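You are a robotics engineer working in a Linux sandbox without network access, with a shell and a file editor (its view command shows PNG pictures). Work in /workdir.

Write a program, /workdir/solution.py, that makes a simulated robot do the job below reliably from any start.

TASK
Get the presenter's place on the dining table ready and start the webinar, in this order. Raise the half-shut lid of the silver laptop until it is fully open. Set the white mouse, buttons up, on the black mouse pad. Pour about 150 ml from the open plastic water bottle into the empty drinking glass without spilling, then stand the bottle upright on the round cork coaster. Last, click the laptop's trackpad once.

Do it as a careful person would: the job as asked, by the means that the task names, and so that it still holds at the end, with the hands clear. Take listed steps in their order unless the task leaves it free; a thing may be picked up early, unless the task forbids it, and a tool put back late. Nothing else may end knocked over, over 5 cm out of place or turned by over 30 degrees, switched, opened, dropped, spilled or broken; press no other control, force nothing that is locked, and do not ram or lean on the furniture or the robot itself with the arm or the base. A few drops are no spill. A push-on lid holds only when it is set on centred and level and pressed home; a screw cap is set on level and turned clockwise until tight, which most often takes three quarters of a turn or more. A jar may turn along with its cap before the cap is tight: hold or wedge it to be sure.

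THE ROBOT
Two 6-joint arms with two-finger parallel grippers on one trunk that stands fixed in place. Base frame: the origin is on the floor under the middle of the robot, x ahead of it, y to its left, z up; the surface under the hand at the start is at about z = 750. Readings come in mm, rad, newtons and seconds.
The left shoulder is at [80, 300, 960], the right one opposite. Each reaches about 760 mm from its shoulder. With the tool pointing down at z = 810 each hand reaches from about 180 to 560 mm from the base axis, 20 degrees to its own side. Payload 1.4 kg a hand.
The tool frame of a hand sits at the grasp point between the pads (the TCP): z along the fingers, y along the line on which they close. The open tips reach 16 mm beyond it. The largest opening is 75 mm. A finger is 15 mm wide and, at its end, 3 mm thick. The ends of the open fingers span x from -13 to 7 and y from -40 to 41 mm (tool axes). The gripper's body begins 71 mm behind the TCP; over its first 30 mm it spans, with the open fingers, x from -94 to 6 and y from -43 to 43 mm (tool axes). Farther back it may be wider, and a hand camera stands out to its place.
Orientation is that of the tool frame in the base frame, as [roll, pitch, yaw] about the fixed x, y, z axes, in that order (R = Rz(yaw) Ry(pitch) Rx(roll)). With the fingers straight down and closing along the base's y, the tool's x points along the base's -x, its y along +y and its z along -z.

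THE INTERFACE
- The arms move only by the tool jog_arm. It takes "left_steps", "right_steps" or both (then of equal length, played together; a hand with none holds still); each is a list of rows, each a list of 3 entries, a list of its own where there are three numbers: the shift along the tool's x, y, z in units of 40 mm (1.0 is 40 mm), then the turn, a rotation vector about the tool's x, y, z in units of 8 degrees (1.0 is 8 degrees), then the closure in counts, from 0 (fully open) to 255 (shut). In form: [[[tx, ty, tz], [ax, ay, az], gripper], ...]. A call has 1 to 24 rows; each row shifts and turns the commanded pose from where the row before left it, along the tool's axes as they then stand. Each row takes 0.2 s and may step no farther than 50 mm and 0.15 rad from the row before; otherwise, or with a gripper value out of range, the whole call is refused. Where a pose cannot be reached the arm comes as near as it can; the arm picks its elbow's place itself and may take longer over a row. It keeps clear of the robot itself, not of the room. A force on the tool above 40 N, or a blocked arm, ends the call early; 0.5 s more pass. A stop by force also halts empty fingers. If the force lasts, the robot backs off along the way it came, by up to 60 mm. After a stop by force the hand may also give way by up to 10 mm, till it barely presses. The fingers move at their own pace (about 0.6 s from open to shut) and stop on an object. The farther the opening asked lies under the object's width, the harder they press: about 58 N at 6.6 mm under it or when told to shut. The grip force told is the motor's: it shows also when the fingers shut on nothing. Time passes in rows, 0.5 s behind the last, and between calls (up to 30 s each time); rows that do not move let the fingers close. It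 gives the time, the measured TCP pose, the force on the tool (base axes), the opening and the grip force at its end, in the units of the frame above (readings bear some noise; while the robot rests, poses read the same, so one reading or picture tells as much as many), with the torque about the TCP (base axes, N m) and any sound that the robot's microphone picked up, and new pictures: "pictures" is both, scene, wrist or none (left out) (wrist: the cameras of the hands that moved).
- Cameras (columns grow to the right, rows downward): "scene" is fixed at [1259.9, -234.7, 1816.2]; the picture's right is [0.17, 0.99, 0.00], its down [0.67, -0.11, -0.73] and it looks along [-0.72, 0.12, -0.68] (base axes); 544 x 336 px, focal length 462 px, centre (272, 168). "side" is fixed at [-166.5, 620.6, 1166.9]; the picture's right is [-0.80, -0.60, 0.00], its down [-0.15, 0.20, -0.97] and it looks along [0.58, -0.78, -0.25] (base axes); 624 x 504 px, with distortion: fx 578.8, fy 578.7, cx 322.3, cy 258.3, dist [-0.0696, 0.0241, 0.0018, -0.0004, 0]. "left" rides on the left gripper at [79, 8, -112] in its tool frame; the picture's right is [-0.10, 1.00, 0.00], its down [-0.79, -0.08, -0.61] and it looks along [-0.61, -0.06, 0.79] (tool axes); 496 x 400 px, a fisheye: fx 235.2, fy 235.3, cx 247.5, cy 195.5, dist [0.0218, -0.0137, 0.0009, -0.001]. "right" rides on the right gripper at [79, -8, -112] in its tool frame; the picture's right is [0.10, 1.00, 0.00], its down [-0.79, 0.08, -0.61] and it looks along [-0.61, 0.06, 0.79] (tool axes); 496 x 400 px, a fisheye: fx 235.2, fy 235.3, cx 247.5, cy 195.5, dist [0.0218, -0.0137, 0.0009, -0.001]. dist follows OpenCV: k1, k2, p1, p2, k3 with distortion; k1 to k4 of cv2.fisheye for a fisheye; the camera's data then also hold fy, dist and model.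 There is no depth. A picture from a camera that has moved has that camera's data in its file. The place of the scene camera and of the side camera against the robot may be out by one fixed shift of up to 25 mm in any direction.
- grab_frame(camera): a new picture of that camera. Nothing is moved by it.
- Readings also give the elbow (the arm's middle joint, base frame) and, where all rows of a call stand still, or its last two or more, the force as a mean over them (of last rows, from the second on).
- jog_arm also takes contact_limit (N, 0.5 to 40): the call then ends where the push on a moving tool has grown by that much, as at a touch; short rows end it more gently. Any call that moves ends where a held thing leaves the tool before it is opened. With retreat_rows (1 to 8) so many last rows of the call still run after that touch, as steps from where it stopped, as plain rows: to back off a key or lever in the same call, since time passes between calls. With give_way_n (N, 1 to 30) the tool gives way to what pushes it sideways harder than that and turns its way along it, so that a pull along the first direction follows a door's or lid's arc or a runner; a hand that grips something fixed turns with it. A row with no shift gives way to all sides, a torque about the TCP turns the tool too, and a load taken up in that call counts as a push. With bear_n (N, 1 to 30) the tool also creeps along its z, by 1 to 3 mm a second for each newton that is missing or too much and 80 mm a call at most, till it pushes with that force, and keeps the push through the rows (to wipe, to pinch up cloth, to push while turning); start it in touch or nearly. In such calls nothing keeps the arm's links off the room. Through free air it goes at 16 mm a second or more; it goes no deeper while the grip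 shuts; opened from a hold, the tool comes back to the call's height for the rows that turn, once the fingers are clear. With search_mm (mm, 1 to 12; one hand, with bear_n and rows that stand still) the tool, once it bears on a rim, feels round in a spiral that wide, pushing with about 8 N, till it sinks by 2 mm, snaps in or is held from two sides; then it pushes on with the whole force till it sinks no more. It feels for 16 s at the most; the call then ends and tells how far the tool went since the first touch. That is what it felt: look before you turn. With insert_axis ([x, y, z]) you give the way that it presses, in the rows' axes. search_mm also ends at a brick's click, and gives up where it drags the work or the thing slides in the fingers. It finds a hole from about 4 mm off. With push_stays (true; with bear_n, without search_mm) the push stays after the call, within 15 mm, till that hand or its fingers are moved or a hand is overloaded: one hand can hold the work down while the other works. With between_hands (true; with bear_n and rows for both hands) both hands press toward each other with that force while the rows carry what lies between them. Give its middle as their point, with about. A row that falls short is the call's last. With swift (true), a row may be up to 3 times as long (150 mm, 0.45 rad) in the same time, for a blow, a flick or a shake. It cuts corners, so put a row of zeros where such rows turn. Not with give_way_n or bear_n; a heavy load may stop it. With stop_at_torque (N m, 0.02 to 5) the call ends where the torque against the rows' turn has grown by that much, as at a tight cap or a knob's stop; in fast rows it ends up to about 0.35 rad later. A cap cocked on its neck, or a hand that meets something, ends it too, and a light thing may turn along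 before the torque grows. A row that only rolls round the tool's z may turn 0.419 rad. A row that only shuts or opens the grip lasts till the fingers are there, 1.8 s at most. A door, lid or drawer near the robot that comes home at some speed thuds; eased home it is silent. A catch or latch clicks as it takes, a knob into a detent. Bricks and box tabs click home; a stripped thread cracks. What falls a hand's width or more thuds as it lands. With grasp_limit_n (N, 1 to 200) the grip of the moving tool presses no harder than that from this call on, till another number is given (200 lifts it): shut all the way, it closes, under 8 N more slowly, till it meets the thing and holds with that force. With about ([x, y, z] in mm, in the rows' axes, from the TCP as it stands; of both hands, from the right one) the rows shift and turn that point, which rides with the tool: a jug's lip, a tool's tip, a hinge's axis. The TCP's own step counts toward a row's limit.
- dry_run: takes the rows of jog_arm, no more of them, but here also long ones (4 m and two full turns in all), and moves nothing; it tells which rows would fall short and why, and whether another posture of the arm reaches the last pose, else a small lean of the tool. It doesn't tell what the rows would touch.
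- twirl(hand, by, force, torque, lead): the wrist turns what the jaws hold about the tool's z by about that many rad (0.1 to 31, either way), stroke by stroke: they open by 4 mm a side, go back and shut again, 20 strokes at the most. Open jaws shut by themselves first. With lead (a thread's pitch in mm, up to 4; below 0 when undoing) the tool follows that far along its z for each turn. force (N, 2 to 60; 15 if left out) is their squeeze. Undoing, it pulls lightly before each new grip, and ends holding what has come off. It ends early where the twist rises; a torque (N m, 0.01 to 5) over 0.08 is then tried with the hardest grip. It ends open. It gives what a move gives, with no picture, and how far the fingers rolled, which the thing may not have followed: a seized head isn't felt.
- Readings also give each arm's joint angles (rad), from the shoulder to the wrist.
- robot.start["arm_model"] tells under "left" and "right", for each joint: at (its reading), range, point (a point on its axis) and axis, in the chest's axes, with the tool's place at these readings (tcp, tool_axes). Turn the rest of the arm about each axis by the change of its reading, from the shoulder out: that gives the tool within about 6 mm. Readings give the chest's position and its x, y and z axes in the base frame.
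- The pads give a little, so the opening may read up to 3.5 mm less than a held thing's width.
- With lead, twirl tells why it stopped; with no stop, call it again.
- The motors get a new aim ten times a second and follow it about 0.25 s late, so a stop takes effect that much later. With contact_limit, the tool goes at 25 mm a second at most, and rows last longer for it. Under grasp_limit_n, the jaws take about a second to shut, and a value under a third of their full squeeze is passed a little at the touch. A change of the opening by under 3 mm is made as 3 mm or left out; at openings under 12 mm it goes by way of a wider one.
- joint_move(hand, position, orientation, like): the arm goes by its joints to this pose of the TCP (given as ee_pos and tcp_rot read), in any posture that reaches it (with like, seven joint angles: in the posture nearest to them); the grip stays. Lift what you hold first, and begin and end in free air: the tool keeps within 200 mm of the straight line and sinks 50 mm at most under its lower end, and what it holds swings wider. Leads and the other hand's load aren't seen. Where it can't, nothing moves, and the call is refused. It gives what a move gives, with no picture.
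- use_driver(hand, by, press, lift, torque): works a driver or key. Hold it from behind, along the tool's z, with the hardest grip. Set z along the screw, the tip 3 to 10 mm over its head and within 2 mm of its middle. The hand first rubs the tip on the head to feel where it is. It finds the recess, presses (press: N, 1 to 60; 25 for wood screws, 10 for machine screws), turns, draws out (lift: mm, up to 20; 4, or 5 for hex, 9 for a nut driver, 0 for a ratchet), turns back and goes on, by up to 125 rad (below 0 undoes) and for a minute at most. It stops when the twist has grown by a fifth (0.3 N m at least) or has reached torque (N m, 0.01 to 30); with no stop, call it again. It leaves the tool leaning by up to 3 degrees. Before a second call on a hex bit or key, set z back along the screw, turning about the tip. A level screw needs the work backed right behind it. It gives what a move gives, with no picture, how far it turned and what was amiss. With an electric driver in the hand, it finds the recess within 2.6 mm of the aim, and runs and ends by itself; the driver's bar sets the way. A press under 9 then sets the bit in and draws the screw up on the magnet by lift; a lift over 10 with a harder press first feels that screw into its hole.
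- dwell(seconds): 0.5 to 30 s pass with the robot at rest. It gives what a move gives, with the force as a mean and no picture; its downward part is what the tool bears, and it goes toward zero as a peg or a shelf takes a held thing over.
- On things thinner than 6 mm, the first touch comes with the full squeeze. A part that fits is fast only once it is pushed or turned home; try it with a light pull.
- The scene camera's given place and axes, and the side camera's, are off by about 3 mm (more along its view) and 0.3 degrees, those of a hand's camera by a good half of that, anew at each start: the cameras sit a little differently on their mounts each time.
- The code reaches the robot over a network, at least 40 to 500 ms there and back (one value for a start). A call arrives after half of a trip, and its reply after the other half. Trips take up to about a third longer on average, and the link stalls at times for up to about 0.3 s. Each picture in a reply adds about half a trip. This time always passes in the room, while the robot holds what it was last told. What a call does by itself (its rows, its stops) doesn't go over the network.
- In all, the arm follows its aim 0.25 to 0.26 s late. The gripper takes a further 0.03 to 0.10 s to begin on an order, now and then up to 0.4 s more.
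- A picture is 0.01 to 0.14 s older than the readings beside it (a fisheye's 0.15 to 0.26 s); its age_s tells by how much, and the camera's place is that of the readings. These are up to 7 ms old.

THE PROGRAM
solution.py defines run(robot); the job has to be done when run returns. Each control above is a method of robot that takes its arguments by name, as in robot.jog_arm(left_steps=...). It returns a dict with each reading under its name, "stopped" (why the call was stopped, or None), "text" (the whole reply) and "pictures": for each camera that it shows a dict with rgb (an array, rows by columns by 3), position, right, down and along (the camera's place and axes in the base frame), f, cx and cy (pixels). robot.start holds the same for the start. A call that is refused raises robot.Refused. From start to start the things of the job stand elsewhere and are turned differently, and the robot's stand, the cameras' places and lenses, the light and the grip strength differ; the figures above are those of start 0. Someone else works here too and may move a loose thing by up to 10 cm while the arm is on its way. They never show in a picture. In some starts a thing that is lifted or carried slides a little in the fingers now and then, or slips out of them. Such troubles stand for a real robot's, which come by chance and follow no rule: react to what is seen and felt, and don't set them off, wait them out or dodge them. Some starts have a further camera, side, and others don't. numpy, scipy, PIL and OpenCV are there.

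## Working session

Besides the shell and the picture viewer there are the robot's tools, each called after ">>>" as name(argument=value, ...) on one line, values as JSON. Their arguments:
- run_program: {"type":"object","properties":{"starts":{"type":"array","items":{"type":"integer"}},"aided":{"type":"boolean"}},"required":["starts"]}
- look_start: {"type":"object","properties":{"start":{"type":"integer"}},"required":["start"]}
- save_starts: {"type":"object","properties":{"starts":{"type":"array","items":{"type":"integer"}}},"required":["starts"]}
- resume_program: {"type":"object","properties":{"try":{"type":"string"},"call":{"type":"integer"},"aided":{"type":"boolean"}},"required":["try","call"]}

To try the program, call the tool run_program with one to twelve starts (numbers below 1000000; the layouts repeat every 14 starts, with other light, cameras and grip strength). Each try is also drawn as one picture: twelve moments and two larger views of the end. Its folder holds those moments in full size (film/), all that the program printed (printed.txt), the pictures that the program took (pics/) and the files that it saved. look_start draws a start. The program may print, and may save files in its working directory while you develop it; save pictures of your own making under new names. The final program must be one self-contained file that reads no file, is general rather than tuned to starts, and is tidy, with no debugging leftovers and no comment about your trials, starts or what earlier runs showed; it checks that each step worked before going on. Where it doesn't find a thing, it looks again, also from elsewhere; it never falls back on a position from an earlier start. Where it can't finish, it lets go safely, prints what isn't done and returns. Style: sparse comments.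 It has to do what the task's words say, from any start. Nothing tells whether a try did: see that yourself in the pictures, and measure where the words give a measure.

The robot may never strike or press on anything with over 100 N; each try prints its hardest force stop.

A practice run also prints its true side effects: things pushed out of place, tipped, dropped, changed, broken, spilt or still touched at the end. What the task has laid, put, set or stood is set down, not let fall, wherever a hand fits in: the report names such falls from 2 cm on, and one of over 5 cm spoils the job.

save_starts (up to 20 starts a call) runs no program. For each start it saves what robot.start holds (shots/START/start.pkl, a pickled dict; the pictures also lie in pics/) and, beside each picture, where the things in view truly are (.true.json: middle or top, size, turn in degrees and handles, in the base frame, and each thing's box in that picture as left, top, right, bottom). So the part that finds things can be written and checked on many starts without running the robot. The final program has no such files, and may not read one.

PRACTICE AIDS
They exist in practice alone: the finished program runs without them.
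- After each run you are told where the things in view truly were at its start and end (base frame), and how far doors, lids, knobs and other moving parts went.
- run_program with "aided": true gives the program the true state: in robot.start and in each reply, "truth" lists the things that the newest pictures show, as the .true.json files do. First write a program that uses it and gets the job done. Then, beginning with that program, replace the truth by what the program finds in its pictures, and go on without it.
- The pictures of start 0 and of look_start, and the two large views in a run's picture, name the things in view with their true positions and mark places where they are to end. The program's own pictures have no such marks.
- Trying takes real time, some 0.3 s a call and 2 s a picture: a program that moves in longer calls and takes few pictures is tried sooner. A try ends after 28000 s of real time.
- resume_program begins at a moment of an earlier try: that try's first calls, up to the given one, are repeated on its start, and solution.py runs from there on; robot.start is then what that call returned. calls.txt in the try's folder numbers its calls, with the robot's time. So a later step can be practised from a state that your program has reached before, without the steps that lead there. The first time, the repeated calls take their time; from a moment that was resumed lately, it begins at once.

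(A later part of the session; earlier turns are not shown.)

```bash
cd /workdir; cat src/calib.py src/shapes.py
```

```text
CELL, PATCH = 2.0, 18
GRID = np.stack(np.meshgrid(np.arange(100, 940, CELL), np.arange(-620, 520, CELL), TABLE, indexing="ij"), -1)[:, :, 0]
JOINT_SLACK = np.radians([0.15, 0.08, 0.1, 0.2, 0.25, 0.3])


class ArmError:
    """How far an arm lies from its readings: joint offsets, joint give, base shift, camera shift and turn."""

    def __init__(self, hand):
        self.hand = hand
        self.x = np.r_[np.zeros(6), np.radians([0, 0.08, 0.1, 0.7, 0.5, 0.5]), np.zeros(9)]
        spread = np.r_[np.radians([1.2, 1.2, 1.8, 2, 2, 4]), np.radians([0.01, 0.05, 0.08, 0.4, 0.5, 0.5]),
                       1, 1, 2, 1.3, 1.3, 1.3, np.radians([0.25] * 3)]
        self.info = np.diag(spread ** -2.0)

    def bend(self, q, load):
        return self.x[:6] + self.x[6:12] * gravity_torque(self.hand, q, load)

    def pose(self, q, load, slack=0.0):
        p, R = fk(self.hand, q + self.bend(q, load) + slack)
        return p + self.x[12:15], R

    def place(self, view):
        """Puts a hand camera where the model has it; gives the change of its pose by the model and by its joints."""
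        p0, R0 = fk(self.hand, view.q)
        p, R = view.tool = self.pose(view.q, view.load, view.slack)
        view.pos = p + R @ (R0.T @ (view.told[0] - p0) + self.x[15:18])
        view.R = R @ expm(self.x[18:]) @ R0.T @ view.told[1]
        axes, points = joint_axes(self.hand, view.q)
        by_joint = np.vstack([np.cross(axes, view.pos - points).T, axes.T])
        rest = np.zeros((6, 9))
        rest[:3, :3], rest[:3, 3:6], rest[3:, 6:] = np.eye(3), R, R
        return np.hstack([by_joint, by_joint * gravity_torque(self.hand, view.q, view.load), rest]), by_joint


def table_texture(view):
    """The table's grain seen from above, where it shows, and how coarsely (mm a pixel)."""
    d = GRID - view.pos
    coarse = (d ** 2).sum(-1) / np.abs(d[..., 2]) / view.f[0]
    uv = view.project(GRID)
    grey = lookup(cv2.GaussianBlur(view.grey, (0, 0), 0.7), uv)
    seen = (lookup(view.free, uv, True) > 0) & (coarse < 5)
    if seen.sum() < 500:
        return grey * 0, grey * 0, coarse
    dark = (view.grey < 1.9 * np.percentile(grey[seen], 35) + 5) & (view.free > 0)
    ok = (seen & (lookup(cv2.erode(dark.astype(np.uint8), np.ones((5, 5), np.uint8)), uv, True) > 0)).astype(np.float32)
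    log = np.log(grey + 8) * ok
    fine, broad = (cv2.GaussianBlur(log, (0, 0), s) / (cv2.GaussianBlur(ok, (0, 0), s) + 1e-3) for s in (1, 7))
    band = (fine - broad) * ok
    return np.clip(band / (1.5 * np.median(np.abs(band[seen])) + 1e-3), -2, 2).astype(np.float32), ok, coarse


def patch_shift(reference, image, i, j, reach):
    i0, j0 = max(i - PATCH - reach, 0), max(j - PATCH - reach, 0)
    score = cv2.matchTemplate(image[i0:i + PATCH + reach + 1, j0:j + PATCH + reach + 1],
                              reference[i - PATCH:i + PATCH + 1, j - PATCH:j + PATCH + 1], cv2.TM_CCOEFF_NORMED)
    _, best, _, (b, a) = cv2.minMaxLoc(score)
    if best < 0.55 or a in (0, score.shape[0] - 1) or b in (0, score.shape[1] - 1):
        return None
    di, dj = (0.5 * (s[0] - s[2]) / min(s[0] - 2 * s[1] + s[2], -1e-6) for s in (score[a - 1:a + 2, b], score[a, b - 1:b + 2]))
    return CELL * np.array([i0 + a + PATCH + di - i, j0 + b + PATCH + dj - j, 0])


class Calibration:
    """Finds the cameras' true places, and so the arms' errors, from the grain of the table top."""

    def __init__(self):
        self.arm = {hand: ArmError(hand) for hand in SIDE}
        self.grain = self.known = None

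    def place(self, view):
        if view.hand:
            return self.arm[view.hand].place(view)
        view.pos, view.R = view.told[0] + view.slack[:3], expm(view.slack[3:]) @ view.told[1]
        return None, np.eye(6)

    def survey(self, views):
        for view in views:
            self.place(view)
        prior = self._prior()
        for reach, scales in ((26, (30, 20, 10, 6, 4, 3)), (12, (8, 4, 2)), (5, (3, 2, 2)), (3, (2, 2))):
            textures = [table_texture(view) for view in views]
            fit = self._adjust(views, self._match(views, textures, reach, None), scales, prior, True)
        good = [table_texture(view) for view in views if view.matched >= 8]
        if good:
            weight = np.array([ok / np.maximum(coarse, 1.5) for _, ok, coarse in good], np.float32)
            self.grain = (np.array([t[0] for t in good]) * weight).sum(0) / (weight.sum(0) + 0.1)
            self.known = (weight.sum(0) > 0.3).astype(np.float32)
        self._keep(fit)

    def register(self, view):
        self.place(view)
        prior = self._prior()
        for reach, scales in ((7, (8, 4, 2)), (3, (2, 2))):
            fit = self._adjust([view], self._match([view], [table_texture(view)], reach, self.grain), scales, prior, False)
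        if view.matched >= 8:
            self._keep(fit)
        else:
            for arm, (x, _) in zip(self.arm.values(), prior):
                arm.x = x
            view.slack = np.zeros(6)
            self.place(view)

    def _prior(self):
        return [(arm.x.copy(), arm.info) for arm in self.arm.values()]

    def _keep(self, info):
        cov = np.linalg.inv(info)
        for k, arm in enumerate(self.arm.values()):
            arm.info = np.linalg.inv(cov[21 * k:21 * k + 21, 21 * k:21 * k + 21])

    def _match(self, views, textures, reach, grain):
        box = (2 * PATCH + 1,) * 2
        cover = np.array([cv2.blur(ok if grain is None else ok * self.known, box) for _, ok, _ in textures])
        step = 22 if grain is None else 15
        found = []
        for n, (i, j) in enumerate(itertools.product(*(range(PATCH, size - PATCH, step) for size in GRID.shape[:2]))):
            seeing = np.nonzero(cover[:, i, j] > 0.7)[0]
            if len(seeing) < (2 if grain is None else 1):
                continue
            first = min(seeing, key=lambda k: max(textures[k][2][i, j], 1.5) / cover[k, i, j] ** 3)
            for k in seeing:
                shift = patch_shift(textures[first][0] if grain is None else grain, textures[k][0], i, j, reach)
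                if shift is not None:
                    bearing = (GRID[i, j] + shift - views[k].pos) @ views[k].R
                    found.append(np.r_[n, k, 0.4 + 0.25 * textures[k][2][i, j], GRID[i, j, :2], bearing])
        return np.array(found).reshape(-1, 8)

    def _adjust(self, views, found, scales, prior, loose):
        """Robust least squares on where matched patches land; loose patches have no known place."""
        _, spot = np.unique(found[:, 0], return_inverse=True)
        k, noise, bearing = found[:, 1].astype(int), found[:, 2], found[:, 5:]
        n, m = 42 + 6 * len(views), len(k)
        w = noise ** -2.0
        for scale in scales:
            chain_rule, info, pull = np.zeros((len(views), 6, n)), np.zeros((n, n)), np.zeros(n)
            for a, (arm, (x, arm_info)) in enumerate(zip(self.arm.values(), prior)):
                s = slice(21 * a, 21 * a + 21)
                info[s, s], pull[s] = arm_info, arm_info @ (arm.x - x)
            for a, view in enumerate(views):
                s = slice(42 + 6 * a, 48 + 6 * a)
                by_model, chain_rule[a, :, s] = self.place(view)
                if view.hand:
                    first = 21 * list(SIDE).index(view.hand)
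                    chain_rule[a, :, first:first + 21] = by_model
                stiff = (JOINT_SLACK if view.hand else np.array([15, 15, 15, 0.004, 0.004, 0.004])) ** -2.0
                info[s, s], pull[s] = np.diag(stiff), stiff * view.slack
                view.matched = 0
            if not m:
                break
            origin = np.array([v.pos for v in views])[k]
            d = np.einsum("nij,nj->ni", np.array([v.R for v in views])[k], bearing)
            ray = d * ((TABLE - origin[:, 2]) / d[:, 2])[:, None]
            hit = (origin + ray)[:, :2]
            for _ in range(3):
                middle = np.stack([np.bincount(spot, w * c) / np.bincount(spot, w) for c in hit.T], -1)
                miss = hit - (middle[spot] if loose else found[:, 3:5])
                size = np.linalg.norm(miss, axis=1) / noise
                w = noise ** -2.0 / (1 + (size / scale) ** 2) ** 2
            slide = np.eye(3)[:2] - d[:, :2, None] * UP / d[:, 2, None, None]
            J = (np.concatenate([slide, np.cross(ray[:, None], slide)], -1) @ chain_rule[k]).reshape(2 * m, n)
            weight = np.repeat(w, 2)
            if loose:
                group = sparse.csr_matrix((weight, ((2 * spot[:, None] + [0, 1]).ravel(), np.arange(2 * m))))
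                J = J - (group @ J / np.repeat(np.bincount(spot, w), 2)[:, None])[(2 * spot[:, None] + [0, 1]).ravel()]
            info += 0.4 * (J.T * weight) @ J
            step = -np.linalg.solve(info, pull + 0.4 * J.T @ (weight * miss.ravel()))
            for a, arm in enumerate(self.arm.values()):
                arm.x = arm.x + step[21 * a:21 * a + 21]
            shared = np.bincount(spot, size < 2)[spot] > 1 if loose else True
            for a, view in enumerate(views):
                view.slack = view.slack + step[42 + 6 * a:48 + 6 * a]
                view.matched = int(((k == a) & (size < 2) & shared).sum())
                self.place(view)
        return info
BOTTLE_Z = np.array([0, 4, 12, 135, 150, 162, 174, 184, 190, 213.0])
BOTTLE_R = np.array([24, 29, 32, 32, 30, 26, 20, 15, 14, 14.0])
BOTTLE_TOP, LIP_R = 213.0, 11.0
GLASS_TOP, GLASS_R, GLASS_FOOT_R = 110.0, 35.5, 28.0
COASTER_R, COASTER_TOP = 50.0, 6.0
MOUSE_SIZE = np.array([102.0, 58.0, 27.0])
LAPTOP_WIDTH, LAPTOP_DEPTH, LAPTOP_TOP, HINGE_Z = 352.0, 243.0, 16.0, 13.0
LID_OPEN = np.radians(105)
CAMERA_AT = np.array([79.0, 0.0, -112.0])


class Laptop:
    """Placed by the middle of its hinge; along runs with the hinge, front points to the user."""

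    def __init__(self, x, y, yaw, angle):
        self.state = np.array([x, y, yaw, angle])
        self.hinge, self.angle = np.array([x, y, TABLE + HINGE_Z]), angle
        self.along, self.front = rot(2, yaw).T[:2]

    def lid_axes(self, angle=None):
        """Columns: with the hinge, up the lid, out of its back."""
        return rot(2, self.state[2]) @ rot(0, self.angle if angle is None else angle)


def cylinder(centre, radius, top, bottom=0.0):
    def distance(p):
        a = np.hypot(p[..., 0] - centre[0], p[..., 1] - centre[1]) - radius
        b = np.maximum(p[..., 2] - top, bottom - p[..., 2])
        return np.hypot(np.maximum(a, 0), np.maximum(b, 0)) + np.minimum(np.maximum(a, b), 0)
    return distance


def box(centre, axes, half):
    def distance(p):
        d = np.abs((p - centre) @ axes) - half
        return np.linalg.norm(np.maximum(d, 0), axis=-1) + np.minimum(d.max(-1), 0)
    return distance


def balls(centres, radii):
    def distance(p):
        square = (p ** 2).sum(-1)[..., None] - 2 * p @ centres.T + (centres ** 2).sum(-1)
        return (np.sqrt(np.maximum(square, 0)) - radii).min(-1)
    return distance


def hand_balls(hand, gap):
    """Spheres (x, y, z, radius) that cover a gripper and its camera, in tool axes."""
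    finger = [(3, 2, 12, 4), (-2, 3, -2, 8), (-4, 5, -20, 11), (-22, 4, -24, 9), (-6, 10, -40, 13), (-32, 7, -42, 12),
              (-7, 14, -58, 13), (-33, 12, -60, 14), (-60, 10, -62, 13), (-84, 8, -66, 13)]
    parts = [(x, s * (gap / 2 + y), z, r) for x, y, z, r in finger for s in (-1, 1)]
    parts += [(x, y, -80, 17) for x in (-9, -44, -79) for y in (-32, 0, 32)]
    parts += [(-44, 0, z, 33) for z in (-112, -142, -172)]
    parts += [(x, -8 * SIDE[hand], -125, 9) for x in (0, 22, 44)] + [(82, -8 * SIDE[hand], -119, 24)]
    return np.array(parts, float)


def bottle_balls(grip):
    """Spheres that cover the bottle; grip is its foot and axis in tool axes."""
    foot, axis = grip
    side = unit(np.cross(axis, [0, 1, 0]))
    ring = [foot + 10 * axis + 22 * (np.cos(a) * side + np.sin(a) * np.cross(axis, side)) for a in np.arange(8) * np.pi / 4]
    stack = [(32, 32), (58, 33), (84, 33), (110, 33), (136, 32), (160, 26), (180, 18), (194, 17), (204, 14)]
    return np.array([np.r_[p, 10] for p in ring] + [np.r_[foot + h * axis, r] for h, r in stack])
```

```bash
cd /workdir; cat src/rig.py src/world.py src/plan.py
```

```text
STILL = [0.0, 0.0, 0.0]


class Trouble(Exception):
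    """A step that could not be done."""


class Rig:
    """Moves the arms in true coordinates, making up for their errors."""

    def __init__(self, robot):
        self.robot, self.read = robot, robot.start
        self.cal = Calibration()
        self.aim = {hand: self.told(hand) for hand in SIDE}
        self.grip = dict.fromkeys(SIDE, 0)
        self.load = dict.fromkeys(SIDE, 0.0)
        self.adrift = set()

    def told(self, hand):
        return np.array(self.read[hand + "_ee_pos"]), Rotation.from_euler("xyz", self.read[hand + "_tcp_rot"]).as_matrix()

    def motors(self, hand):
        return from_reading(hand, self.read[hand + "_joint angles"])

    def pose(self, hand):
        p0, R0 = fk(hand, self.motors(hand))
        p, R = self.cal.arm[hand].pose(self.motors(hand), self.load[hand])
        return p + self.told(hand)[0] - p0, R

    def joints(self, hand):
        return ik(hand, *self.pose(hand))[0]

    def gap(self, hand):
        return self.read[hand + "_finger_gap"]

    def wrap(self, name, pic):
        if name in SIDE:
            return View(pic, name, self.motors(name), self.load[name], self.gap(name))
        return View(pic)

    def snap(self, name):
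        view = self.wrap(name, self.robot.grab_frame(camera=name)["pictures"][name])
        self.cal.place(view)
        return view

    def look(self, name):
        view = self.snap(name)
        self.cal.register(view)
        return view

    def jog(self, hand, poses, rest=0, **options):
        """Sends the motors' poses as rows; gives why the call stopped, or None."""
        rows = []
        p0, R0 = self.aim[hand]
        for p, R in poses:
            rows.append([(R0.T @ (p - p0) / 40).tolist(), (logm(R0.T @ R) / np.radians(8)).tolist(), self.grip[hand]])
            p0, R0 = p, R
        rows += [[STILL, STILL, self.grip[hand]]] * rest
        self.read = self.robot.jog_arm(**{hand + "_steps": rows}, **options)
        self.aim[hand] = p0, R0
        if self.read["stopped"]:
            self.aim[hand] = self.told(hand)
            self.adrift.add(hand)
        return self.read["stopped"]

    def anchor(self, hand):
        """After a stop the robot's own aim is unknown; a joint move on the spot sets it anew."""
        if hand in self.adrift:
            p, R = self.aim[hand]
            try:
                self.read = self.robot.joint_move(hand=hand, position=p.tolist(), like=to_reading(hand, self.motors(hand)),
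                                                  orientation=Rotation.from_matrix(R).as_euler("xyz").tolist())
                self.adrift.discard(hand)
            except self.robot.Refused:
                pass

    def command(self, hand, q):
        arm = self.cal.arm[hand]
        p, R = fk(hand, q)
        q = ik(hand, p - arm.x[12:15], R)[0]
        return np.clip(q - arm.bend(q, self.load[hand]), Q_LO, Q_HI)

    def glide(self, hand, path, speed=170.0, turn=0.55, ease=False, keep_trim=False, rest=1, **options):
        """Follows a path of true joint angles at so many mm and rad a second."""
        path = densify(path)
        P, R = fk(hand, path)
        took = np.maximum(np.linalg.norm(np.diff(P, axis=0), axis=1) / speed, np.abs(np.diff(path, axis=0)).max(1) / (1.3 * turn))
        took = np.maximum(took, np.linalg.norm(logm(np.swapaxes(R[:-1], 1, 2) @ R[1:]), axis=1) / turn)
        clock = np.r_[0, np.cumsum(took + 1e-9)]
        trim = ik(hand, *self.aim[hand])[0] - self.command(hand, path[0])
        rows = max(int(np.ceil(clock[-1] / 0.2 * (1.5 if ease else 1))), 2 if ease else 1, int(np.abs(trim).max() / 0.02) + 1)
        calls = int(np.ceil(rows / (24 - rest)))
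        for k in range(calls):
            s = np.linspace(0, 1, int(np.ceil(rows / calls)) + 1)[1:]
            s = (k + (s * s * (3 - 2 * s) if ease else s)) / calls
            Q = np.stack([np.interp(s * clock[-1], clock, c) for c in path.T], -1)
            Q = [self.command(hand, q) + trim * (1 if keep_trim else 1 - t) for q, t in zip(Q, s)]
            if self.jog(hand, zip(*fk(hand, np.clip(Q, Q_LO, Q_HI))), rest if k == calls - 1 else 0, **options):
                break
        return self.read["stopped"]

    def settle(self, hand, p, R, tolerance=1.2, tries=4):
        """Nudges the aim till the tool truly is at the pose; friction holds the joints back."""
        goal = ik(hand, p, R)[0]
        for _ in range(tries):
            here, axes = self.pose(hand)
            if np.linalg.norm(here - p) + 60 * np.linalg.norm(logm(axes.T @ R)) < tolerance + 0.5:
                break
            q = ik(hand, *self.aim[hand])[0] + 0.85 * np.clip(goal - self.joints(hand), -0.03, 0.03)
            if self.jog(hand, [fk(hand, np.clip(q, Q_LO, Q_HI))], 1):
                break
        return np.linalg.norm(self.pose(hand)[0] - p)

    def fingers(self, hand, opening, **options):
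        self.grip[hand] = int(np.clip(255 * (1 - opening / 75), 0, 255))
        self.jog(hand, [], 3, **options)
        return self.gap(hand)


def densify(path, step=0.03):
    path = np.asarray(path, float)
    parts = [np.linspace(a, b, int(np.abs(b - a).max() / step) + 2)[1:] for a, b in zip(path[:-1], path[1:])]
    return np.concatenate([path[:1]] + parts)


def straight(hand, start, end, step=10.0):
    """Joint angles along a straight move between two poses, and their least distance to a limit."""
    turn = logm(start[1].T @ end[1])
    s = np.linspace(0, 1, int(max(np.linalg.norm(end[0] - start[0]), 150 * np.linalg.norm(turn)) / step) + 2)[:, None]
    q, margin = ik(hand, start[0] + s * (end[0] - start[0]), start[1] @ expm(s * turn))
    return q, margin.min()
class World:
    """What is known to stand where, and the moves that keep clear of it."""

    def __init__(self, rig):
        self.rig = rig
        self.rng = np.random.default_rng(0)
        self.laptop = self.mouse = self.pad = self.bottle = self.glass = self.coaster = None
        self.clutter = []
        self.held = {hand: np.zeros((0, 4)) for hand in SIDE}

    def things(self):
        found = {"plate": box([26, 0, 822], np.eye(3), [128, 434, 26]), "pole": cylinder([-20, 0], 50, 1600)}
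        for hand in SIDE:
            found["base " + hand] = cylinder(arm_base(hand), 52, 995)
        for k, (centre, radius, top) in enumerate(self.clutter):
            found[k] = cylinder(centre, radius, top)
        if self.laptop:
            lap, half = self.laptop, np.array([LAPTOP_WIDTH, LAPTOP_DEPTH, LAPTOP_TOP]) / 2
            found["laptop"] = box(lap.hinge + (half[1] - 4) * lap.front + (half[2] - HINGE_Z) * UP, lap.lid_axes(0), half)
            found["lid"] = box(lap.hinge + lap.lid_axes() @ [0, half[1] - 2, 5], lap.lid_axes(), [half[0], half[1], 4])
        if self.mouse is not None:
            found["mouse"] = box(self.mouse[:3] + MOUSE_SIZE[2] / 2 * UP, rot(2, self.mouse[3]), MOUSE_SIZE / 2)
        if self.pad is not None:
            found["pad"] = cylinder(self.pad, 135, TABLE + 24)
        if self.bottle is not None:
            body, neck = cylinder(self.bottle, 32, self.bottle[2] + 168), cylinder(self.bottle, 17, self.bottle[2] + BOTTLE_TOP)
            found["bottle"] = lambda p: np.minimum(body(p), neck(p))
        if self.glass is not None:
            found["glass"] = cylinder(self.glass, GLASS_R, TABLE + GLASS_TOP)
        found["table"] = lambda p: p[..., 2] - TABLE
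        return found

    def spheres(self, hand, Q, gap=None, held=None):
        shoulder, elbow, pitch, wrist, tcp, R = chain(hand, Q)
        tool = np.vstack([hand_balls(hand, self.rig.gap(hand) if gap is None else gap), self.held[hand] if held is None else held])
        top = np.cross(unit(wrist - pitch), rot(2, Q[:, 0])[..., 1])
        arm = [shoulder + s * (elbow - shoulder) for s in (0.45, 0.72, 1)] + [elbow + s * (pitch - elbow) for s in (0.25, 0.5, 0.75, 1)]
        arm = np.stack(arm + [wrist + 42 * top], 1)
        return (np.concatenate([arm, tcp[:, None] + tool[:, :3] @ np.swapaxes(R, 1, 2)], 1),
                np.r_[45, 45, 52, 48, 45, 45, 46, 40, tool[:, 3]])

    def other_arm(self, hand, Q=None):
        other = other_hand(hand)
        centres, radii = self.spheres(other, self.rig.joints(other)[None] if Q is None else Q)
        return balls(centres.reshape(-1, 3), np.tile(radii, len(centres)) + 12)

    def clearance(self, hand, Q, skip=(), gap=None, held=None, extra=(), slack=None):
        """Least distance of the arm from all things, for each row of joint angles; slack credits named things."""
        Q = np.atleast_2d(Q)
        centres, radii = self.spheres(hand, Q, gap, held)
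        things = dict(self.things(), other=self.other_arm(hand), **{f"extra {k}": e for k, e in enumerate(extra)})
        least = np.full(len(Q), 200.0)
        for name, distance in things.items():
            if name not in skip:
                first = 4 if name == "base " + hand else 0
                least = np.minimum(least, (distance(centres[:, first:]) - radii[first:]).min(1) + (slack or {}).get(name, 0))
        own = np.linalg.norm(centres[:, 8:, None] - centres[:, None, :3], axis=-1) - radii[8:, None] - radii[:3]
        return np.minimum(least, own.min((1, 2)))

    def is_clear(self, hand, path, margin, **options):
        """The margin may be less near ends that are themselves close to something."""
        path = densify(path, 0.035)
        room = self.clearance(hand, path, **options)
        way = np.r_[0, np.cumsum(np.linalg.norm(np.diff(fk(hand, path)[0], axis=0), axis=1))]
        return (room >= np.minimum(margin, np.minimum(room[0] + 0.2 * way, room[-1] + 0.2 * (way[-1] - way)) - 2.5)).all()

    def route(self, hand, goal, **options):
        start = self.rig.joints(hand)
        lifted = []
        for q in (start, goal):
            p, R = fk(hand, q)
            ups = [ik(hand, p + h * unit(UP + back * -R[:, 2]), R) for h in (60, 130, 200) for back in (0, 1.5)]
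            lifted.append([[]] + [[u] for u, m in ups if m > 0.03])
        paths = sorted(([start] + a + b + [goal] for a, b in itertools.product(*lifted)), key=path_length)
        for margin in (30, 15):
            for path in paths:
                if self.is_clear(hand, path, margin, **options):
                    return path
            a, b = ([u for u in ups if self.is_clear(hand, [q] + u + [q], margin, **options)] for q, ups in zip((start, goal), lifted))
            vias = np.clip(start + self.rng.random((400, 1)) * (goal - start) + self.rng.normal(0, 0.4, (400, 6)), Q_LO + 0.1, Q_HI - 0.1)
            vias = vias[(self.clearance(hand, vias, **options) > margin + 10) & (ik(hand, *fk(hand, vias))[1] > 0.05)]
            for via in sorted(vias, key=lambda v: path_length([start, v, goal]))[:25]:
                first = next((u for u in a if self.is_clear(hand, [start] + u + [via], margin, **options)), None)
                last = first is not None and next(([u] for u in b if self.is_clear(hand, [via] + u + [goal], margin, **options)), None)
                if last:
                    return [start] + first + [via] + last[0] + [goal]
        return None

    def travel(self, hand, goal, speed=170.0, **options):
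        self.rig.anchor(hand)
        path = self.route(hand, goal, **options)
        if path is None:
            raise Trouble(f"no clear way for the {hand} hand")
        if self.rig.glide(hand, path, speed):
            raise Trouble(f"the {hand} hand was stopped: {self.rig.read['stopped']}")

    def vantages(self, hand, points, distance, elevation, azimuth=None, seen=(), extra=()):
        """Joint angles from which the hand's camera has the points in plain view, best first."""
        n, rng, middle = 6000, self.rng, points.mean(0)
        toward = arm_base(hand) - middle
        wanted, spread = (np.arctan2(toward[1], toward[0]), 1.2) if azimuth is None else azimuth
        noise = rng.normal(0, 1, (3, n))
        ray = (rot(2, wanted + spread * noise[0]) @ rot(1, -elevation - 0.12 * noise[1]))[..., 0]
        eye = middle + ray * (distance * np.exp(0.15 * noise[2]))[:, None]
        model = self.rig.wrap(hand, self.rig.robot.start["pictures"][hand])
        mount = Rotation.from_euler("xyz", self.rig.robot.start[hand + "_tcp_rot"]).as_matrix().T @ model.R
        pixel = np.stack([rng.uniform(110, 385, n), rng.uniform(60, 170, n)], -1)
        sight = model.bearings(pixel) @ mount.T
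        R = frame(-ray, rng.normal(0, 1, (n, 3)) - UP) @ np.swapaxes(frame(sight, np.array([1.0, 0, 0])), 1, 2)
        Q, margin = ik(hand, eye - R @ CAMERA_AT, R)
        uv = model.pixels((points - eye[:, None]) @ R @ mount)
        inside = cv2.erode(model.free, np.ones((21, 21), np.uint8), borderValue=0)
        cost = (noise ** 2).sum(0) + 2 * (np.linalg.norm(pixel - model.c, axis=1) / 130) ** 2 + 0.3 * Q[:, 5] ** 2
        keep = np.nonzero((margin > 0.1) & (lookup(inside, uv, True) > 0).all(1))[0]
        keep = keep[np.argsort(cost[keep])][:300]
        if not len(keep):
            return []
        keep = keep[self.clearance(hand, Q[keep], extra=extra) > 28]
        line = points[:, None] + np.linspace(0.04, 0.9, 16)[:, None] * (eye[keep][:, None, None] - points[:, None])
        blockers = [d for name, d in self.things().items() if name not in ("table", "pad") + tuple(seen)]
        for distance_to in blockers + [self.other_arm(hand)]:
            cost[keep] += 40 * (distance_to(line).min(2) < 4).mean(1)
        return list(Q[keep[np.argsort(cost[keep])]])

    def visit(self, hand, choices, **options):
        self.rig.anchor(hand)
        for q in choices[:6]:
            path = self.route(hand, q, **options)
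            if path is not None:
                if self.rig.glide(hand, path):
                    raise Trouble(f"the {hand} hand was stopped: {self.rig.read['stopped']}")
                return True
        return False


def other_hand(hand):
    return "left" if hand == "right" else "right"


def path_length(path):
    return np.linalg.norm(np.diff(path, axis=0) * [2, 2, 1.5, 1, 0.8, 0.4], axis=1).sum()


def frame(first, second):
    side = unit(np.cross(first, second))
    return np.stack([first, np.cross(side, first), side], -1)
def bottle_grip(pitch, height, depth):
    """The bottle's foot and axis in tool axes."""
    axis = tool_axes(0, pitch).T @ UP
    return np.array([0, 0, -depth]) - height * axis, axis


def bottle_pose(grip, foot, heading):
    """The tool's pose that stands the held bottle upright on foot."""
    R = rot(2, heading) @ frame(UP, [1.0, 0, 0]) @ frame(grip[1], UP).T
    return foot - R @ grip[0], R


def pour_poses(grip, glass, toward, spin, tilts):
    """The tool's poses that hold the lip over the glass while the bottle leans by tilts."""
    tilts = np.atleast_1d(tilts)
    ahead = rot(2, toward)[:, 0]
    lean = rot(2, toward) @ rot(1, tilts) @ rot(2, -toward)
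    back = np.interp(tilts, np.radians([0, 30, 55]), [85, 45, 12])
    height = np.maximum(np.interp(tilts, np.radians([30, 60, 85]), [55, 30, 24]) + GLASS_TOP,
                        28 + BOTTLE_TOP * np.cos(tilts) + 21 * np.sin(tilts))
    lip = np.r_[glass[:2], TABLE] - back[:, None] * ahead + height[:, None] * UP
    p, R = bottle_pose(grip, -BOTTLE_TOP * UP - LIP_R * ahead, toward + spin)
    return lip + lean @ p, lean @ R


def rate(world, hand, poses, **options):
    """How comfortably a run of poses fits: by the clearance in mm and the distance to the joints' limits."""
    Q, margin = ik(hand, *poses)
    if margin.min() < 0.04 or (len(Q) > 1 and np.abs(np.diff(Q, axis=0)).max() > 0.6):
        return -100.0
    room = world.clearance(hand, Q, **options).min()
    return min(room, 25, 120 * margin.min()) + 0.05 * min(room, 60) + 5 * min(margin.min(), 0.5)


def approach_poses(pose, lift):
    p, R = pose
    way = 85 * unit(-R[:, 2] + lift * UP) if lift < 2 else 120 * UP - 15 * R[:, 2]
    return p + np.linspace(1, 0, 6)[:, None] * way, np.repeat(R[None], 6, 0)


def rank_stands(world, hand, grip, foot, skip):
    """Headings and ways of approach for an open hand round a bottle that stands at foot, best first."""
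    out = foot - arm_base(hand)
    found = []
    for turn, lift in itertools.product(np.radians(np.arange(-100, 101, 10)), (0, 0.6, 2)):
        heading = np.arctan2(out[1], out[0]) + turn
        poses = approach_poses(bottle_pose(grip, foot, heading), lift)
        found.append((rate(world, hand, poses, skip=skip, gap=75, held=np.zeros((0, 4))) - abs(turn) - 1.5 * lift, heading, lift))
    return sorted(found, reverse=True)


def rank_pours(world, hand, grip):
    tilts = np.radians(np.arange(0, 111, 10))
    found = []
    for toward, side, skew in itertools.product(np.radians(np.arange(0, 360, 15)), (-1, 1), np.radians([-60, -45, -30, -15, 0, 15, 30])):
        spin = side * (np.pi / 2 + skew)
        poses = pour_poses(grip, world.glass, toward, spin, tilts)
        score = rate(world, hand, poses, skip=("bottle",), gap=62, held=bottle_balls(grip), slack={"glass": 12})
        found.append((score - 8 * abs(skew), toward, spin))
    return sorted(found, reverse=True)
```

```bash
cd /workdir; cat dev/lib.py dev/build.sh dev/logwrap.py exp/common.py exp/e3.py dev/t_plan.py
```

```text
import sys,pickle,json,glob,os,time
for f in open('/workdir/src/ORDER').read().split():
    if os.path.exists(f'/workdir/src/{f}.py'): exec(compile(open(f'/workdir/src/{f}.py').read(),f'/workdir/src/{f}.py','exec'))
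np.set_printoptions(precision=3,suppress=True,linewidth=200)
sys.path.insert(0,'/workdir/dev')
from summ import truth
from mont import mont
def load(s): return pickle.load(open(f'/workdir/shots/{s}/start.pkl','rb'))
def draw(im,v,P,col=(0,255,0),sc=1,closed=False,dots=False):
    uv=(v.project(P)+0.5)*sc-0.5
    if dots:
        for p in uv.reshape(-1,2): cv2.circle(im,tuple(int(x) for x in np.round(p)),1,col,-1)
    else: cv2.polylines(im,[np.round(uv*16).astype(np.int32)],closed,col,1,cv2.LINE_AA,4)
def circ(c,r,z,n=48):
    a=np.linspace(0,2*np.pi,n); return np.stack([c[0]+r*np.cos(a),c[1]+r*np.sin(a),np.full(n,z)],-1)
def draw_truth(im,v,T,sc=1):
    if 'cork coaster' in T: draw(im,v,circ(T['cork coaster']['centre'],50,756),sc=sc)
    if 'water bottle' in T:
        c=T['water bottle']['centre']
        for r,z in((32,755),(14,963)): draw(im,v,circ(c,r,z),sc=sc)
    if 'drinking glass' in T:
        c=T['drinking glass']['centre']
        for r,z in((28,750),(35.5,860)): draw(im,v,circ(c,r,z),sc=sc)
    if 'computer mouse' in T:
        t=T['computer mouse'];R=rot(2,np.radians(t['yaw']));draw(im,v,np.array([[-29,-51,0],[29,-51,0],[29,51,0],[-29,51,0]])@R.T+t['centre'],sc=sc,closed=True)
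    if 'laptop lid' in T:
        t=T['laptop lid'];a=unit(t['axis']);n=np.cross(UP,a);an=np.radians(t['now']);e=n*np.cos(an)+UP*np.sin(an);p=np.array(t['pivot'])
        def rect(e,p):
            c=[p-176*a,p+176*a,p+176*a+243*e,p-176*a+243*e,p-176*a]
            return np.concatenate([np.linspace(c[i],c[i+1],20) for i in range(4)])
        draw(im,v,rect(e,p),sc=sc);draw(im,v,rect(n,p+[0,0,3]),sc=sc)
def load_views(run):
    log=pickle.load(open(f'/workdir/runs/{run}/log.pkl','rb'));V=[];last=None
    for n,(name,k,r) in enumerate(log):
        if 'left_joint angles' in r: last=r
        for c,p in r.get('pictures',{}).items():
            if c in SIDE:
                v=View(p,c,from_reading(c,last[c+'_joint angles']),0.45 if last[c+'_grasp_force']>5 and c=='right' and last[c+'_finger_gap']>40 else 0.,last[c+'_finger_gap'])
            else: v=View(p)
            v.name=c;v.truth=r.get('truth');v.reading=last;v.call=n
            V.append(v)
    return V
def bgr(v,sc=1,gamma=1):
    im=v.rgb[:,:,::-1].copy()
    if gamma!=1: im=(255*(im/255.)**gamma).astype(np.uint8)
    return cv2.resize(im,None,fx=sc,fy=sc,interpolation=cv2.INTER_CUBIC) if sc!=1 else im
class FakeRobot:
    def __init__(s,n): s.start=load(n)
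def laptop_from(t):
    return Laptop(t['pivot'][0],t['pivot'][1],np.arctan2(t['axis'][1],t['axis'][0]),np.radians(t['now']))
def fake_world(s,after=True):
    g=Rig(FakeRobot(s));W=World(g);T=truth(s)
    W.laptop=laptop_from(T['laptop lid']);c=lambda n:np.r_[T[n]['centre'][:2],750.]
    W.bottle,W.glass,W.coaster,W.pad=c('water bottle'),c('drinking glass'),c('cork coaster'),c('mouse pad')
    W.mouse=np.r_[c('computer mouse'),np.radians(T['computer mouse']['yaw']+90)]
    L=W.laptop;c=L.hinge+311*L.along-84*L.front;W.clutter=[(c,120,1150)]
    if after: W.laptop=Laptop(*L.state[:3],LID_OPEN);W.mouse[:2]=W.pad[:2]
    for h in SIDE:
        q=np.array([-0.3*SIDE[h],-0.5,1.95,1.2,0,0]);p,R=fk(h,q);g.read=dict(g.read);g.read[h+'_joint angles']=to_reading(h,q);g.read[h+'_ee_pos']=p;g.read[h+'_tcp_rot']=Rotation.from_matrix(R).as_euler('xyz')
    return W
#!/bin/bash
# usage: build.sh [exp file]   (no argument: logged build; "final": plain build)
cd /workdir; : > solution.py; first=1
for f in $(cat src/ORDER); do [ -f src/$f.py ] || continue; [ $first = 1 ] || printf '\n\n' >> solution.py; first=0; cat src/$f.py >> solution.py; done
if [ "$1" != final ]; then [ -n "$1" ] && cat $1 >> solution.py; cat dev/logwrap.py >> solution.py; fi
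python3 -m py_compile solution.py && wc -l solution.py


import pickle as _pickle
class _Log:
    def __init__(self, robot):
        self._r=robot; self.start=robot.start; self.Refused=robot.Refused; self.log=[('start',None,robot.start)]; self.notes=[]
    def __getattr__(self,name):
        f=getattr(self._r,name)
        def call(**k):
            r=f(**k); self.log.append((name,k,r)); return r
        return call
_run=run
def run(robot):
    L=_Log(robot)
    try: _run(L)
    finally:
        _pickle.dump(L.log,open('log.pkl','wb')); _pickle.dump(L.notes,open('notes.pkl','wb'))

np.set_printoptions(precision=2,suppress=True,linewidth=200)
SURVEY=np.array([[0,-0.25,1.75,1.3,0,0],[0.45,-0.2,1.7,1.35,-0.25,-0.5],[0.75,0.2,1.25,1.35,-0.2,0.7],[0.1,0.25,1.25,1.35,0.3,-0.9],[-0.15,0.1,1.45,1.25,0.2,0.6]])
def mirror(h,q): return np.array(q)*[SIDE[h],1,1,1,SIDE[h],SIDE[h]]
def do_survey(g):
    V=[g.wrap(n,p) for n,p in g.robot.start['pictures'].items()]
    for h in SIDE:
        p,R=g.pose(h); g.glide(h,straight(h,(p,R),(p+[-15,0,100],tool_axes(0,1.45)))[0])
        for q in SURVEY:
            g.glide(h,[g.joints(h),mirror(h,q)]); V.append(g.snap(h))
        g.glide(h,[g.joints(h),mirror(h,[-0.3,-0.5,1.95,1.2,0,0])])
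    V.append(g.snap('scene'))
    g.cal.survey(V); print([v.matched for v in V])
    return V
def run(robot):
    g=Rig(robot); V=do_survey(g)
    def go(h,p,R):
        q,m=ik(h,np.array(p,float),R); assert m>0.03,(h,p,m,q)
        g.glide(h,[g.joints(h),q]); e0=g.pose(h)[0]-p; n=len(robot.log); e=g.settle(h,np.array(p,float),R); print(h,e0,round(e,1),len(robot.log)-n)
    go('left',[330,130,1060],tool_axes(-1.3,0.75,-0.0))
    for roll in(0,-1.57,1.57):
        go('right',[400,-70,1030],tool_axes(0.3,0.9,roll)); g.look('left'); 
        g.fingers('right',0); g.look('left'); g.look('right'); g.fingers('right',75)
    go('right',[330,-80,1060],tool_axes(1.1,0.3,0)); g.look('left')
    for o in(60,45,30,15): print(o,g.fingers('right',o))
    g.look('left')
    g.adrift.add('right'); p=g.told('right')[0]; t=g.read['time_s']; g.anchor('right'); print('anchor',g.adrift,g.told('right')[0]-p,g.read['time_s']-t)
exec(open('/workdir/dev/lib.py').read())
def limit(W,h,poses,**o):
    Q,m=ik(h,*poses);c,r=W.spheres(h,Q,62,o['held']);best=[]
    for n,d in W.things().items():
        if n in('bottle','base '+h):continue
        D=d(c)-r;i=np.unravel_index(D.argmin(),D.shape);best.append((round(D.min()),n,int(i[0]),int(i[1])))
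    return min(best,key=lambda b:b[0]),round(m.min(),2)
for s in range(14):
  for h in('right','left'):
    W=fake_world(s);t=time.time();out=f'{s:2d} {h[0]}'
    for ph,dep in((8,5),(18,14)):
        grip=bottle_grip(np.radians(ph),105,dep)
        a=rank_stands(W,h,grip,W.bottle,('bottle',))[0];b=rank_pours(W,h,grip)[0];c=rank_stands(W,h,grip,W.coaster+[0,0,6],('bottle',))[0]
        D=np.degrees;out+=f' | g {a[0]:4.0f} {D(a[1]):4.0f} {a[2]:3} c {c[0]:4.0f} {D(c[1]):4.0f} {c[2]:3} p {b[0]:4.0f} {D(b[1]):4.0f} {D(b[2]):4.0f}'+str(limit(W,h,pour_poses(grip,W.glass,b[1],b[2],np.radians(np.arange(0,111,10))),held=bottle_balls(grip)))
    if h=='right' or min(a[0],c[0])>0: print(out)
```

```bash
cd /workdir; python3 dev/summ.py 2>&1 | cut -c1-260 | head -40; cat dev/summ.py dev/mont.py; cat shots/0/pics/*scene*.true.json | head -c 3500
```

```text
== 0 ['scene', 'right', 'left', 'side'] L [397.7, 302.3, 885.7] R [398.9, -299.3, 884.2] chest [-0.0, -0.3, 959.9] scene [1259.9 -234.7 1816.2] 461.6 (336, 544, 3)
    laptop lid {'centre': [596.0, 61.0, 847.0], 'handles': [[640.0, 139.0, 935.0]], 'axis': [0.87, -0.49, 0.0], 'pivot': [560.0, -4.0, 763.0], 'now': 44.8, 'shut_open': [0.0, 105.0]}
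    computer mouse {'centre': [275.0, -55.0, 764.0], 'size': [58.0, 102.0, 27.0], 'yaw': -47.0, 'foot_top_z': [750.0, 777.0]}
    mouse pad {'centre': [324.0, 152.0, 762.0], 'size': [209.0, 247.0, 24.0], 'yaw': 0.0, 'foot_top_z': [750.0, 774.0]}
    water bottle {'centre': [566.0, -298.0, 856.0], 'size': [64.0, 64.0, 213.0], 'yaw': -83.0, 'foot_top_z': [750.0, 963.0]}
    drinking glass {'centre': [282.0, -175.0, 805.0], 'size': [72.0, 70.0, 110.0], 'yaw': 102.0, 'foot_top_z': [750.0, 860.0]}
    cork coaster {'centre': [371.0, -409.0, 753.0], 'size': [100.0, 100.0, 6.0], 'yaw': -109.0, 'foot_top_z': [750.0, 756.0]}
    trackpad {'centre': [651.0, 159.0, 765.0], 'handles': [[651.0, 159.0, 766.0]], 'axis': [0.0, 0.0, -1.0], 'now': -0.0, 'shut_open': [0.0, 1.0]}
    lid {'centre': [550.0, -450.0, 756.0], 'size': [32.0, 32.0, 13.0], 'yaw': 0.0, 'foot_top_z': [750.0, 763.0]}
== 1 ['scene', 'right', 'left', 'side'] L [311.2, 298.4, 888.1] R [397.3, -299.8, 885.3] chest [-0.2, -0.0, 960.2] scene [ 834.4  531.3 1657. ] 337.3 (336, 544, 3)
    laptop lid {'centre': [626.0, 288.0, 847.0], 'handles': [[602.0, 374.0, 935.0]], 'axis': [0.96, 0.27, 0.0], 'pivot': [646.0, 216.0, 763.0], 'now': 44.8, 'shut_open': [0.0, 105.0]}
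    computer mouse {'centre': [474.0, -14.0, 764.0], 'size': [58.0, 102.0, 27.0], 'yaw': 156.0, 'foot_top_z': [750.0, 777.0]}
    mouse pad {'centre': [370.0, 160.0, 762.0], 'size': [209.0, 247.0, 24.0], 'yaw': 45.0, 'foot_top_z': [750.0, 774.0]}
    water bottle {'centre': [735.0, 30.0, 856.0], 'size': [64.0, 64.0, 213.0], 'yaw': 84.0, 'foot_top_z': [750.0, 963.0]}
    drinking glass {'centre': [614.0, -158.0, 805.0], 'size': [72.0, 70.0, 110.0], 'yaw': 171.0, 'foot_top_z': [750.0, 860.0]}
    cork coaster {'centre': [758.0, -232.0, 753.0], 'size': [100.0, 100.0, 6.0], 'yaw': 105.0, 'foot_top_z': [750.0, 756.0]}
    trackpad {'centre': [596.0, 396.0, 765.0], 'handles': [[596.0, 396.0, 766.0]], 'axis': [0.0, 0.0, -1.0], 'now': -0.0, 'shut_open': [0.0, 1.0]}
== 2 ['scene', 'right', 'left', 'side'] L [302.2, 300.5, 888.2] R [393.8, -300.0, 885.4] chest [-0.0, -0.1, 960.0] scene [1403.8  740.5 1961.9] 461.6 (336, 544, 3)
    laptop lid {'centre': [546.0, 161.0, 847.0], 'handles': [[590.0, 239.0, 935.0]], 'axis': [0.87, -0.49, 0.0], 'pivot': [510.0, 96.0, 763.0], 'now': 44.8, 'shut_open': [0.0, 105.0]}
    computer mouse {'centre': [240.0, 8.0, 764.0], 'size': [58.0, 102.0, 27.0], 'yaw': 126.0, 'foot_top_z': [750.0, 777.0]}
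    mouse pad {'centre': [274.0, 252.0, 762.0], 'size': [209.0, 247.0, 24.0], 'yaw': 0.0, 'foot_top_z': [750.0, 774.0]}
    water bottle {'centre': [451.0, -99.0, 856.0], 'size': [64.0, 64.0, 213.0], 'yaw': 70.0, 'foot_top_z': [750.0, 963.0]}
    drinking glass {'centre': [242.0, -152.0, 805.0], 'size': [72.0, 70.0, 110.0], 'yaw': -115.0, 'foot_top_z': [750.0, 860.0]}
    cork coaster {'centre': [348.0, -339.0, 753.0], 'size': [100.0, 100.0, 6.0], 'yaw': 43.0, 'foot_top_z': [750.0, 756.0]}
    trackpad {'centre': [601.0, 259.0, 765.0], 'handles': [[601.0, 259.0, 766.0]], 'axis': [0.0, 0.0, -1.0], 'now': -0.0, 'shut_open': [0.0, 1.0]}
    lid {'centre': [500.0, -350.0, 756.0], 'size': [32.0, 32.0, 13.0], 'yaw': 0.0, 'foot_top_z': [750.0, 763.0]}
== 3 ['scene', 'right', 'left', 'side'] L [398.1, 300.8, 885.8] R [397.0, -301.1, 884.6] chest [0.1, -0.0, 960.0] scene [ 877.8  305.  1615.2] 330.6 (336, 544, 3)
    laptop lid {'centre': [596.0, 111.0, 847.0], 'handles': [[640.0, 189.0, 935.0]], 'axis': [0.87, -0.49, 0.0], 'pivot': [560.0, 46.0, 763.0], 'now': 44.7, 'shut_open': [0.0, 105.0]}
    computer mouse {'centre': [271.0, -9.0, 764.0], 'size': [58.0, 102.0, 27.0], 'yaw': 160.0, 'foot_top_z': [750.0, 777.0]}
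    mouse pad {'centre': [324.0, 202.0, 762.0], 'size': [209.0, 247.0, 24.0], 'yaw': 0.0, 'foot_top_z': [750.0, 774.0]}
    water bottle {'centre': [470.0, -98.0, 856.0], 'size': [64.0, 64.0, 213.0], 'yaw': 155.0, 'foot_top_z': [750.0, 963.0]}
    drinking glass {'centre': [464.0, -214.0, 805.0], 'size': [72.0, 70.0, 110.0], 'yaw': -171.0, 'foot_top_z': [750.0, 860.0]}
    cork coaster {'centre': [412.0, -329.0, 753.0], 'size': [100.0, 100.0, 6.0], 'yaw': 5.0, 'foot_top_z': [750.0, 756.0]}
    trackpad {'centre': [651.0, 209.0, 765.0], 'handles': [[651.0, 209.0, 766.0]], 'axis': [0.0, 0.0, -1.0], 'now': -0.0, 'shut_open': [0.0, 1.0]}
    lid {'centre': [550.0, -400.0, 756.0], 'size': [32.0, 32.0, 13.0], 'yaw': 0.0, 'foot_top_z': [750.0, 763.0]}
== 4 ['scene', 'right', 'left', 'side'] L [395.8, 303.1, 888.1] R [396.3, -302.3, 886.1] chest [-0.1, -0.1, 960.1] scene [1040.3   95.7 1585.7] 332.6 (336, 544, 3)
    laptop lid {'centre': [646.0, 111.0, 847.0], 'handles': [[690.0, 189.0, 935.0]], 'axis': [0.87, -0.49, 0.0], 'pivot': [610.0, 46.0, 763.0], 'now': 44.8, 'shut_open': [0.0, 105.0]}
    computer mouse {'centre': [326.0, -26.0, 764.0], 'size': [58.0, 102.0, 27.0], 'yaw': -59.0, 'foot_top_z': [750.0, 777.0]}
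    mouse pad {'centre': [374.0, 202.0, 762.0], 'size': [209.0, 247.0, 24.0], 'yaw': 0.0, 'foot_top_z': [750.0, 774.0]}
    water bottle {'centre': [532.0, -190.0, 856.0], 'size': [64.0, 64.0, 213.0], 'yaw': 126.0, 'foot_top_z': [750.0, 963.0]}
import json,glob,pickle,sys,os
import numpy as np
def truth(s):
    T={}
    for f in glob.glob(f'/workdir/shots/{s}/pics/*.true.json'):
        for t in json.load(open(f))['things']:
            T.setdefault(t['name'],t)
    return T
if __name__=='__main__':
  for s in sorted(int(x) for x in os.listdir('/workdir/shots')):
    T=truth(s); d=pickle.load(open(f'/workdir/shots/{s}/start.pkl','rb'))
    print('==',s,list(d['pictures']),'L',d['left_ee_pos'],'R',d['right_ee_pos'],'chest',d['chest position'], 'scene',d['pictures']['scene']['position'],d['pictures']['scene']['f'],d['pictures']['scene']['rgb'].shape)
    for n,t in T.items():
        if 'key' in n: continue
        print('   ',n,{k:v for k,v in t.items() if k not in('name','box','moves','tilt')})
import pickle,sys,cv2,numpy as np
def mont(ims,cols,scale=1):
    h=max(i.shape[0] for i in ims); w=max(i.shape[1] for i in ims)
    rows=(len(ims)+cols-1)//cols
    M=np.zeros((rows*h,cols*w,3),np.uint8)
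    for k,i in enumerate(ims):
        M[k//cols*h:k//cols*h+i.shape[0],k%cols*w:k%cols*w+i.shape[1]]=i
    if scale!=1: M=cv2.resize(M,None,fx=scale,fy=scale,interpolation=cv2.INTER_CUBIC if scale>1 else cv2.INTER_AREA)
    return M
if __name__=='__main__':
    cam=sys.argv[1]; ss=[int(x) for x in sys.argv[3:]]
    ims=[]
    for s in ss:
        d=pickle.load(open(f'/workdir/shots/{s}/start.pkl','rb'))
        if cam in d['pictures']:
            im=d['pictures'][cam]['rgb'][:,:,::-1].copy()
            cv2.putText(im,str(s),(5,20),0,0.7,(0,255,255),2); ims.append(im)
    cv2.imwrite(sys.argv[2],mont(ims,3))
{"time_s": 0.0, "things": [{"name": "laptop lid", "centre": [596.0, 61.0, 847.0], "handles": [[640.0, 139.0, 935.0]], "moves": "turns", "axis": [0.87, -0.49, 0.0], "pivot": [560.0, -4.0, 763.0], "now": 44.8, "shut_open": [0.0, 105.0], "box": [300, 193, 402, 316]}, {"name": "computer mouse", "centre": [275.0, -55.0, 764.0], "size": [58.0, 102.0, 27.0], "yaw": -47.0, "tilt": 0, "foot_top_z": [750.0, 777.0], "box": [266, 183, 298, 206]}, {"name": "mouse pad", "centre": [324.0, 152.0, 762.0], "size": [209.0, 247.0, 24.0], "yaw": 0.0, "tilt": 0, "foot_top_z": [750.0, 774.0], "box": [310, 177, 387, 219]}, {"name": "water bottle", "centre": [566.0, -298.0, 856.0], "size": [64.0, 64.0, 213.0], "yaw": -83.0, "tilt": 0, "foot_top_z": [750.0, 963.0], "box": [194, 231, 224, 296]}, {"name": "drinking glass", "centre": [282.0, -175.0, 805.0], "size": [72.0, 70.0, 110.0], "yaw": 102.0, "tilt": 0, "foot_top_z": [750.0, 860.0], "box": [231, 169, 256, 210]}, {"name": "cork coaster", "centre": [371.0, -409.0, 753.0], "size": [100.0, 100.0, 6.0], "yaw": -109.0, "tilt": 0, "foot_top_z": [750.0, 756.0], "box": [152, 221, 187, 248]}, {"name": "trackpad", "centre": [651.0, 159.0, 765.0],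 "handles": [[651.0, 159.0, 766.0]], "moves": "slides", "axis": [0.0, 0.0, -1.0], "now": -0.0, "shut_open": [0.0, 1.0], "box": [380, 267, 407, 309]}, {"name": "right arrow key", "centre": [506.0, 165.0, 764.0], "handles": [[506.0, 165.0, 766.0]], "moves": "slides", "axis": [0.0, 0.0, -1.0], "now": -0.0, "shut_open": [0.0, 2.0]}, {"name": "down arrow key", "centre": [523.0, 155.0, 764.0], "handles": [[523.0, 155.0, 766.0]], "moves": "slides", "axis": [0.0, 0.0, -1.0], "now": -0.0, "shut_open": [0.0, 2.0]}, {"name": "right shift key", "centre": [507.0, 142.0, 764.0], "handles": [[507.0, 142.0, 766.0]], "moves": "slides", "axis": [0.0, 0.0, -1.0], "now": -0.0, "shut_open": [0.0, 2.0]}, {"name": "enter key", "centre": [493.0, 128.0, 764.0], "handles": [[493.0, 128.0, 766.0]], "moves": "slides", "axis": [0.0, 0.0, -1.0], "now": -0.0, "shut_open": [0.0, 2.0]}, {"name": "backslash key", "centre": [478.0, 115.0, 764.0], "handles": [[478.0, 115.0, 766.0]], "moves": "slides", "axis": [0.0, 0.0, -1.0], "now": -0.0, "shut_open": [0.0, 2.0]}, {"name": "up arrow key", "centre": [539.0, 146.0, 764.0], "handles": [[539.0, 146.0, 766.0]], "moves": "slides", "axis": [0.0, 0.0, -1.0], "now": -0.0, "shut_open": [0.0, 2.0]}, {"name": "lid", "centre": [550.0, -450.0, 756.0], "size": [32.0, 32.0, 13.0], "yaw": 0.0, "tilt": 0, "foot_top_z": [750.0, 763.0], "box": [148, 282, 160, 295]}, {"name": "right bracket key", "centre": [495.0, 105.0, 764.0], "handles": [[495.0, 105.0, 766.0]], "moves": "slides", "axis": [0.0, 0.0, -1.0], "now": -0.0, "shut_open": [0.0, 2.0]}, {"name": "delete key", "centre": [473.0, 95.0, 764.0], "handles": [[473.0, 95.0, 766.0]], "moves": "slides", "axis": [0.0, 0.0, -1.0], "now": -0.0, "shut_open": [0.0, 2.0]}]}
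```

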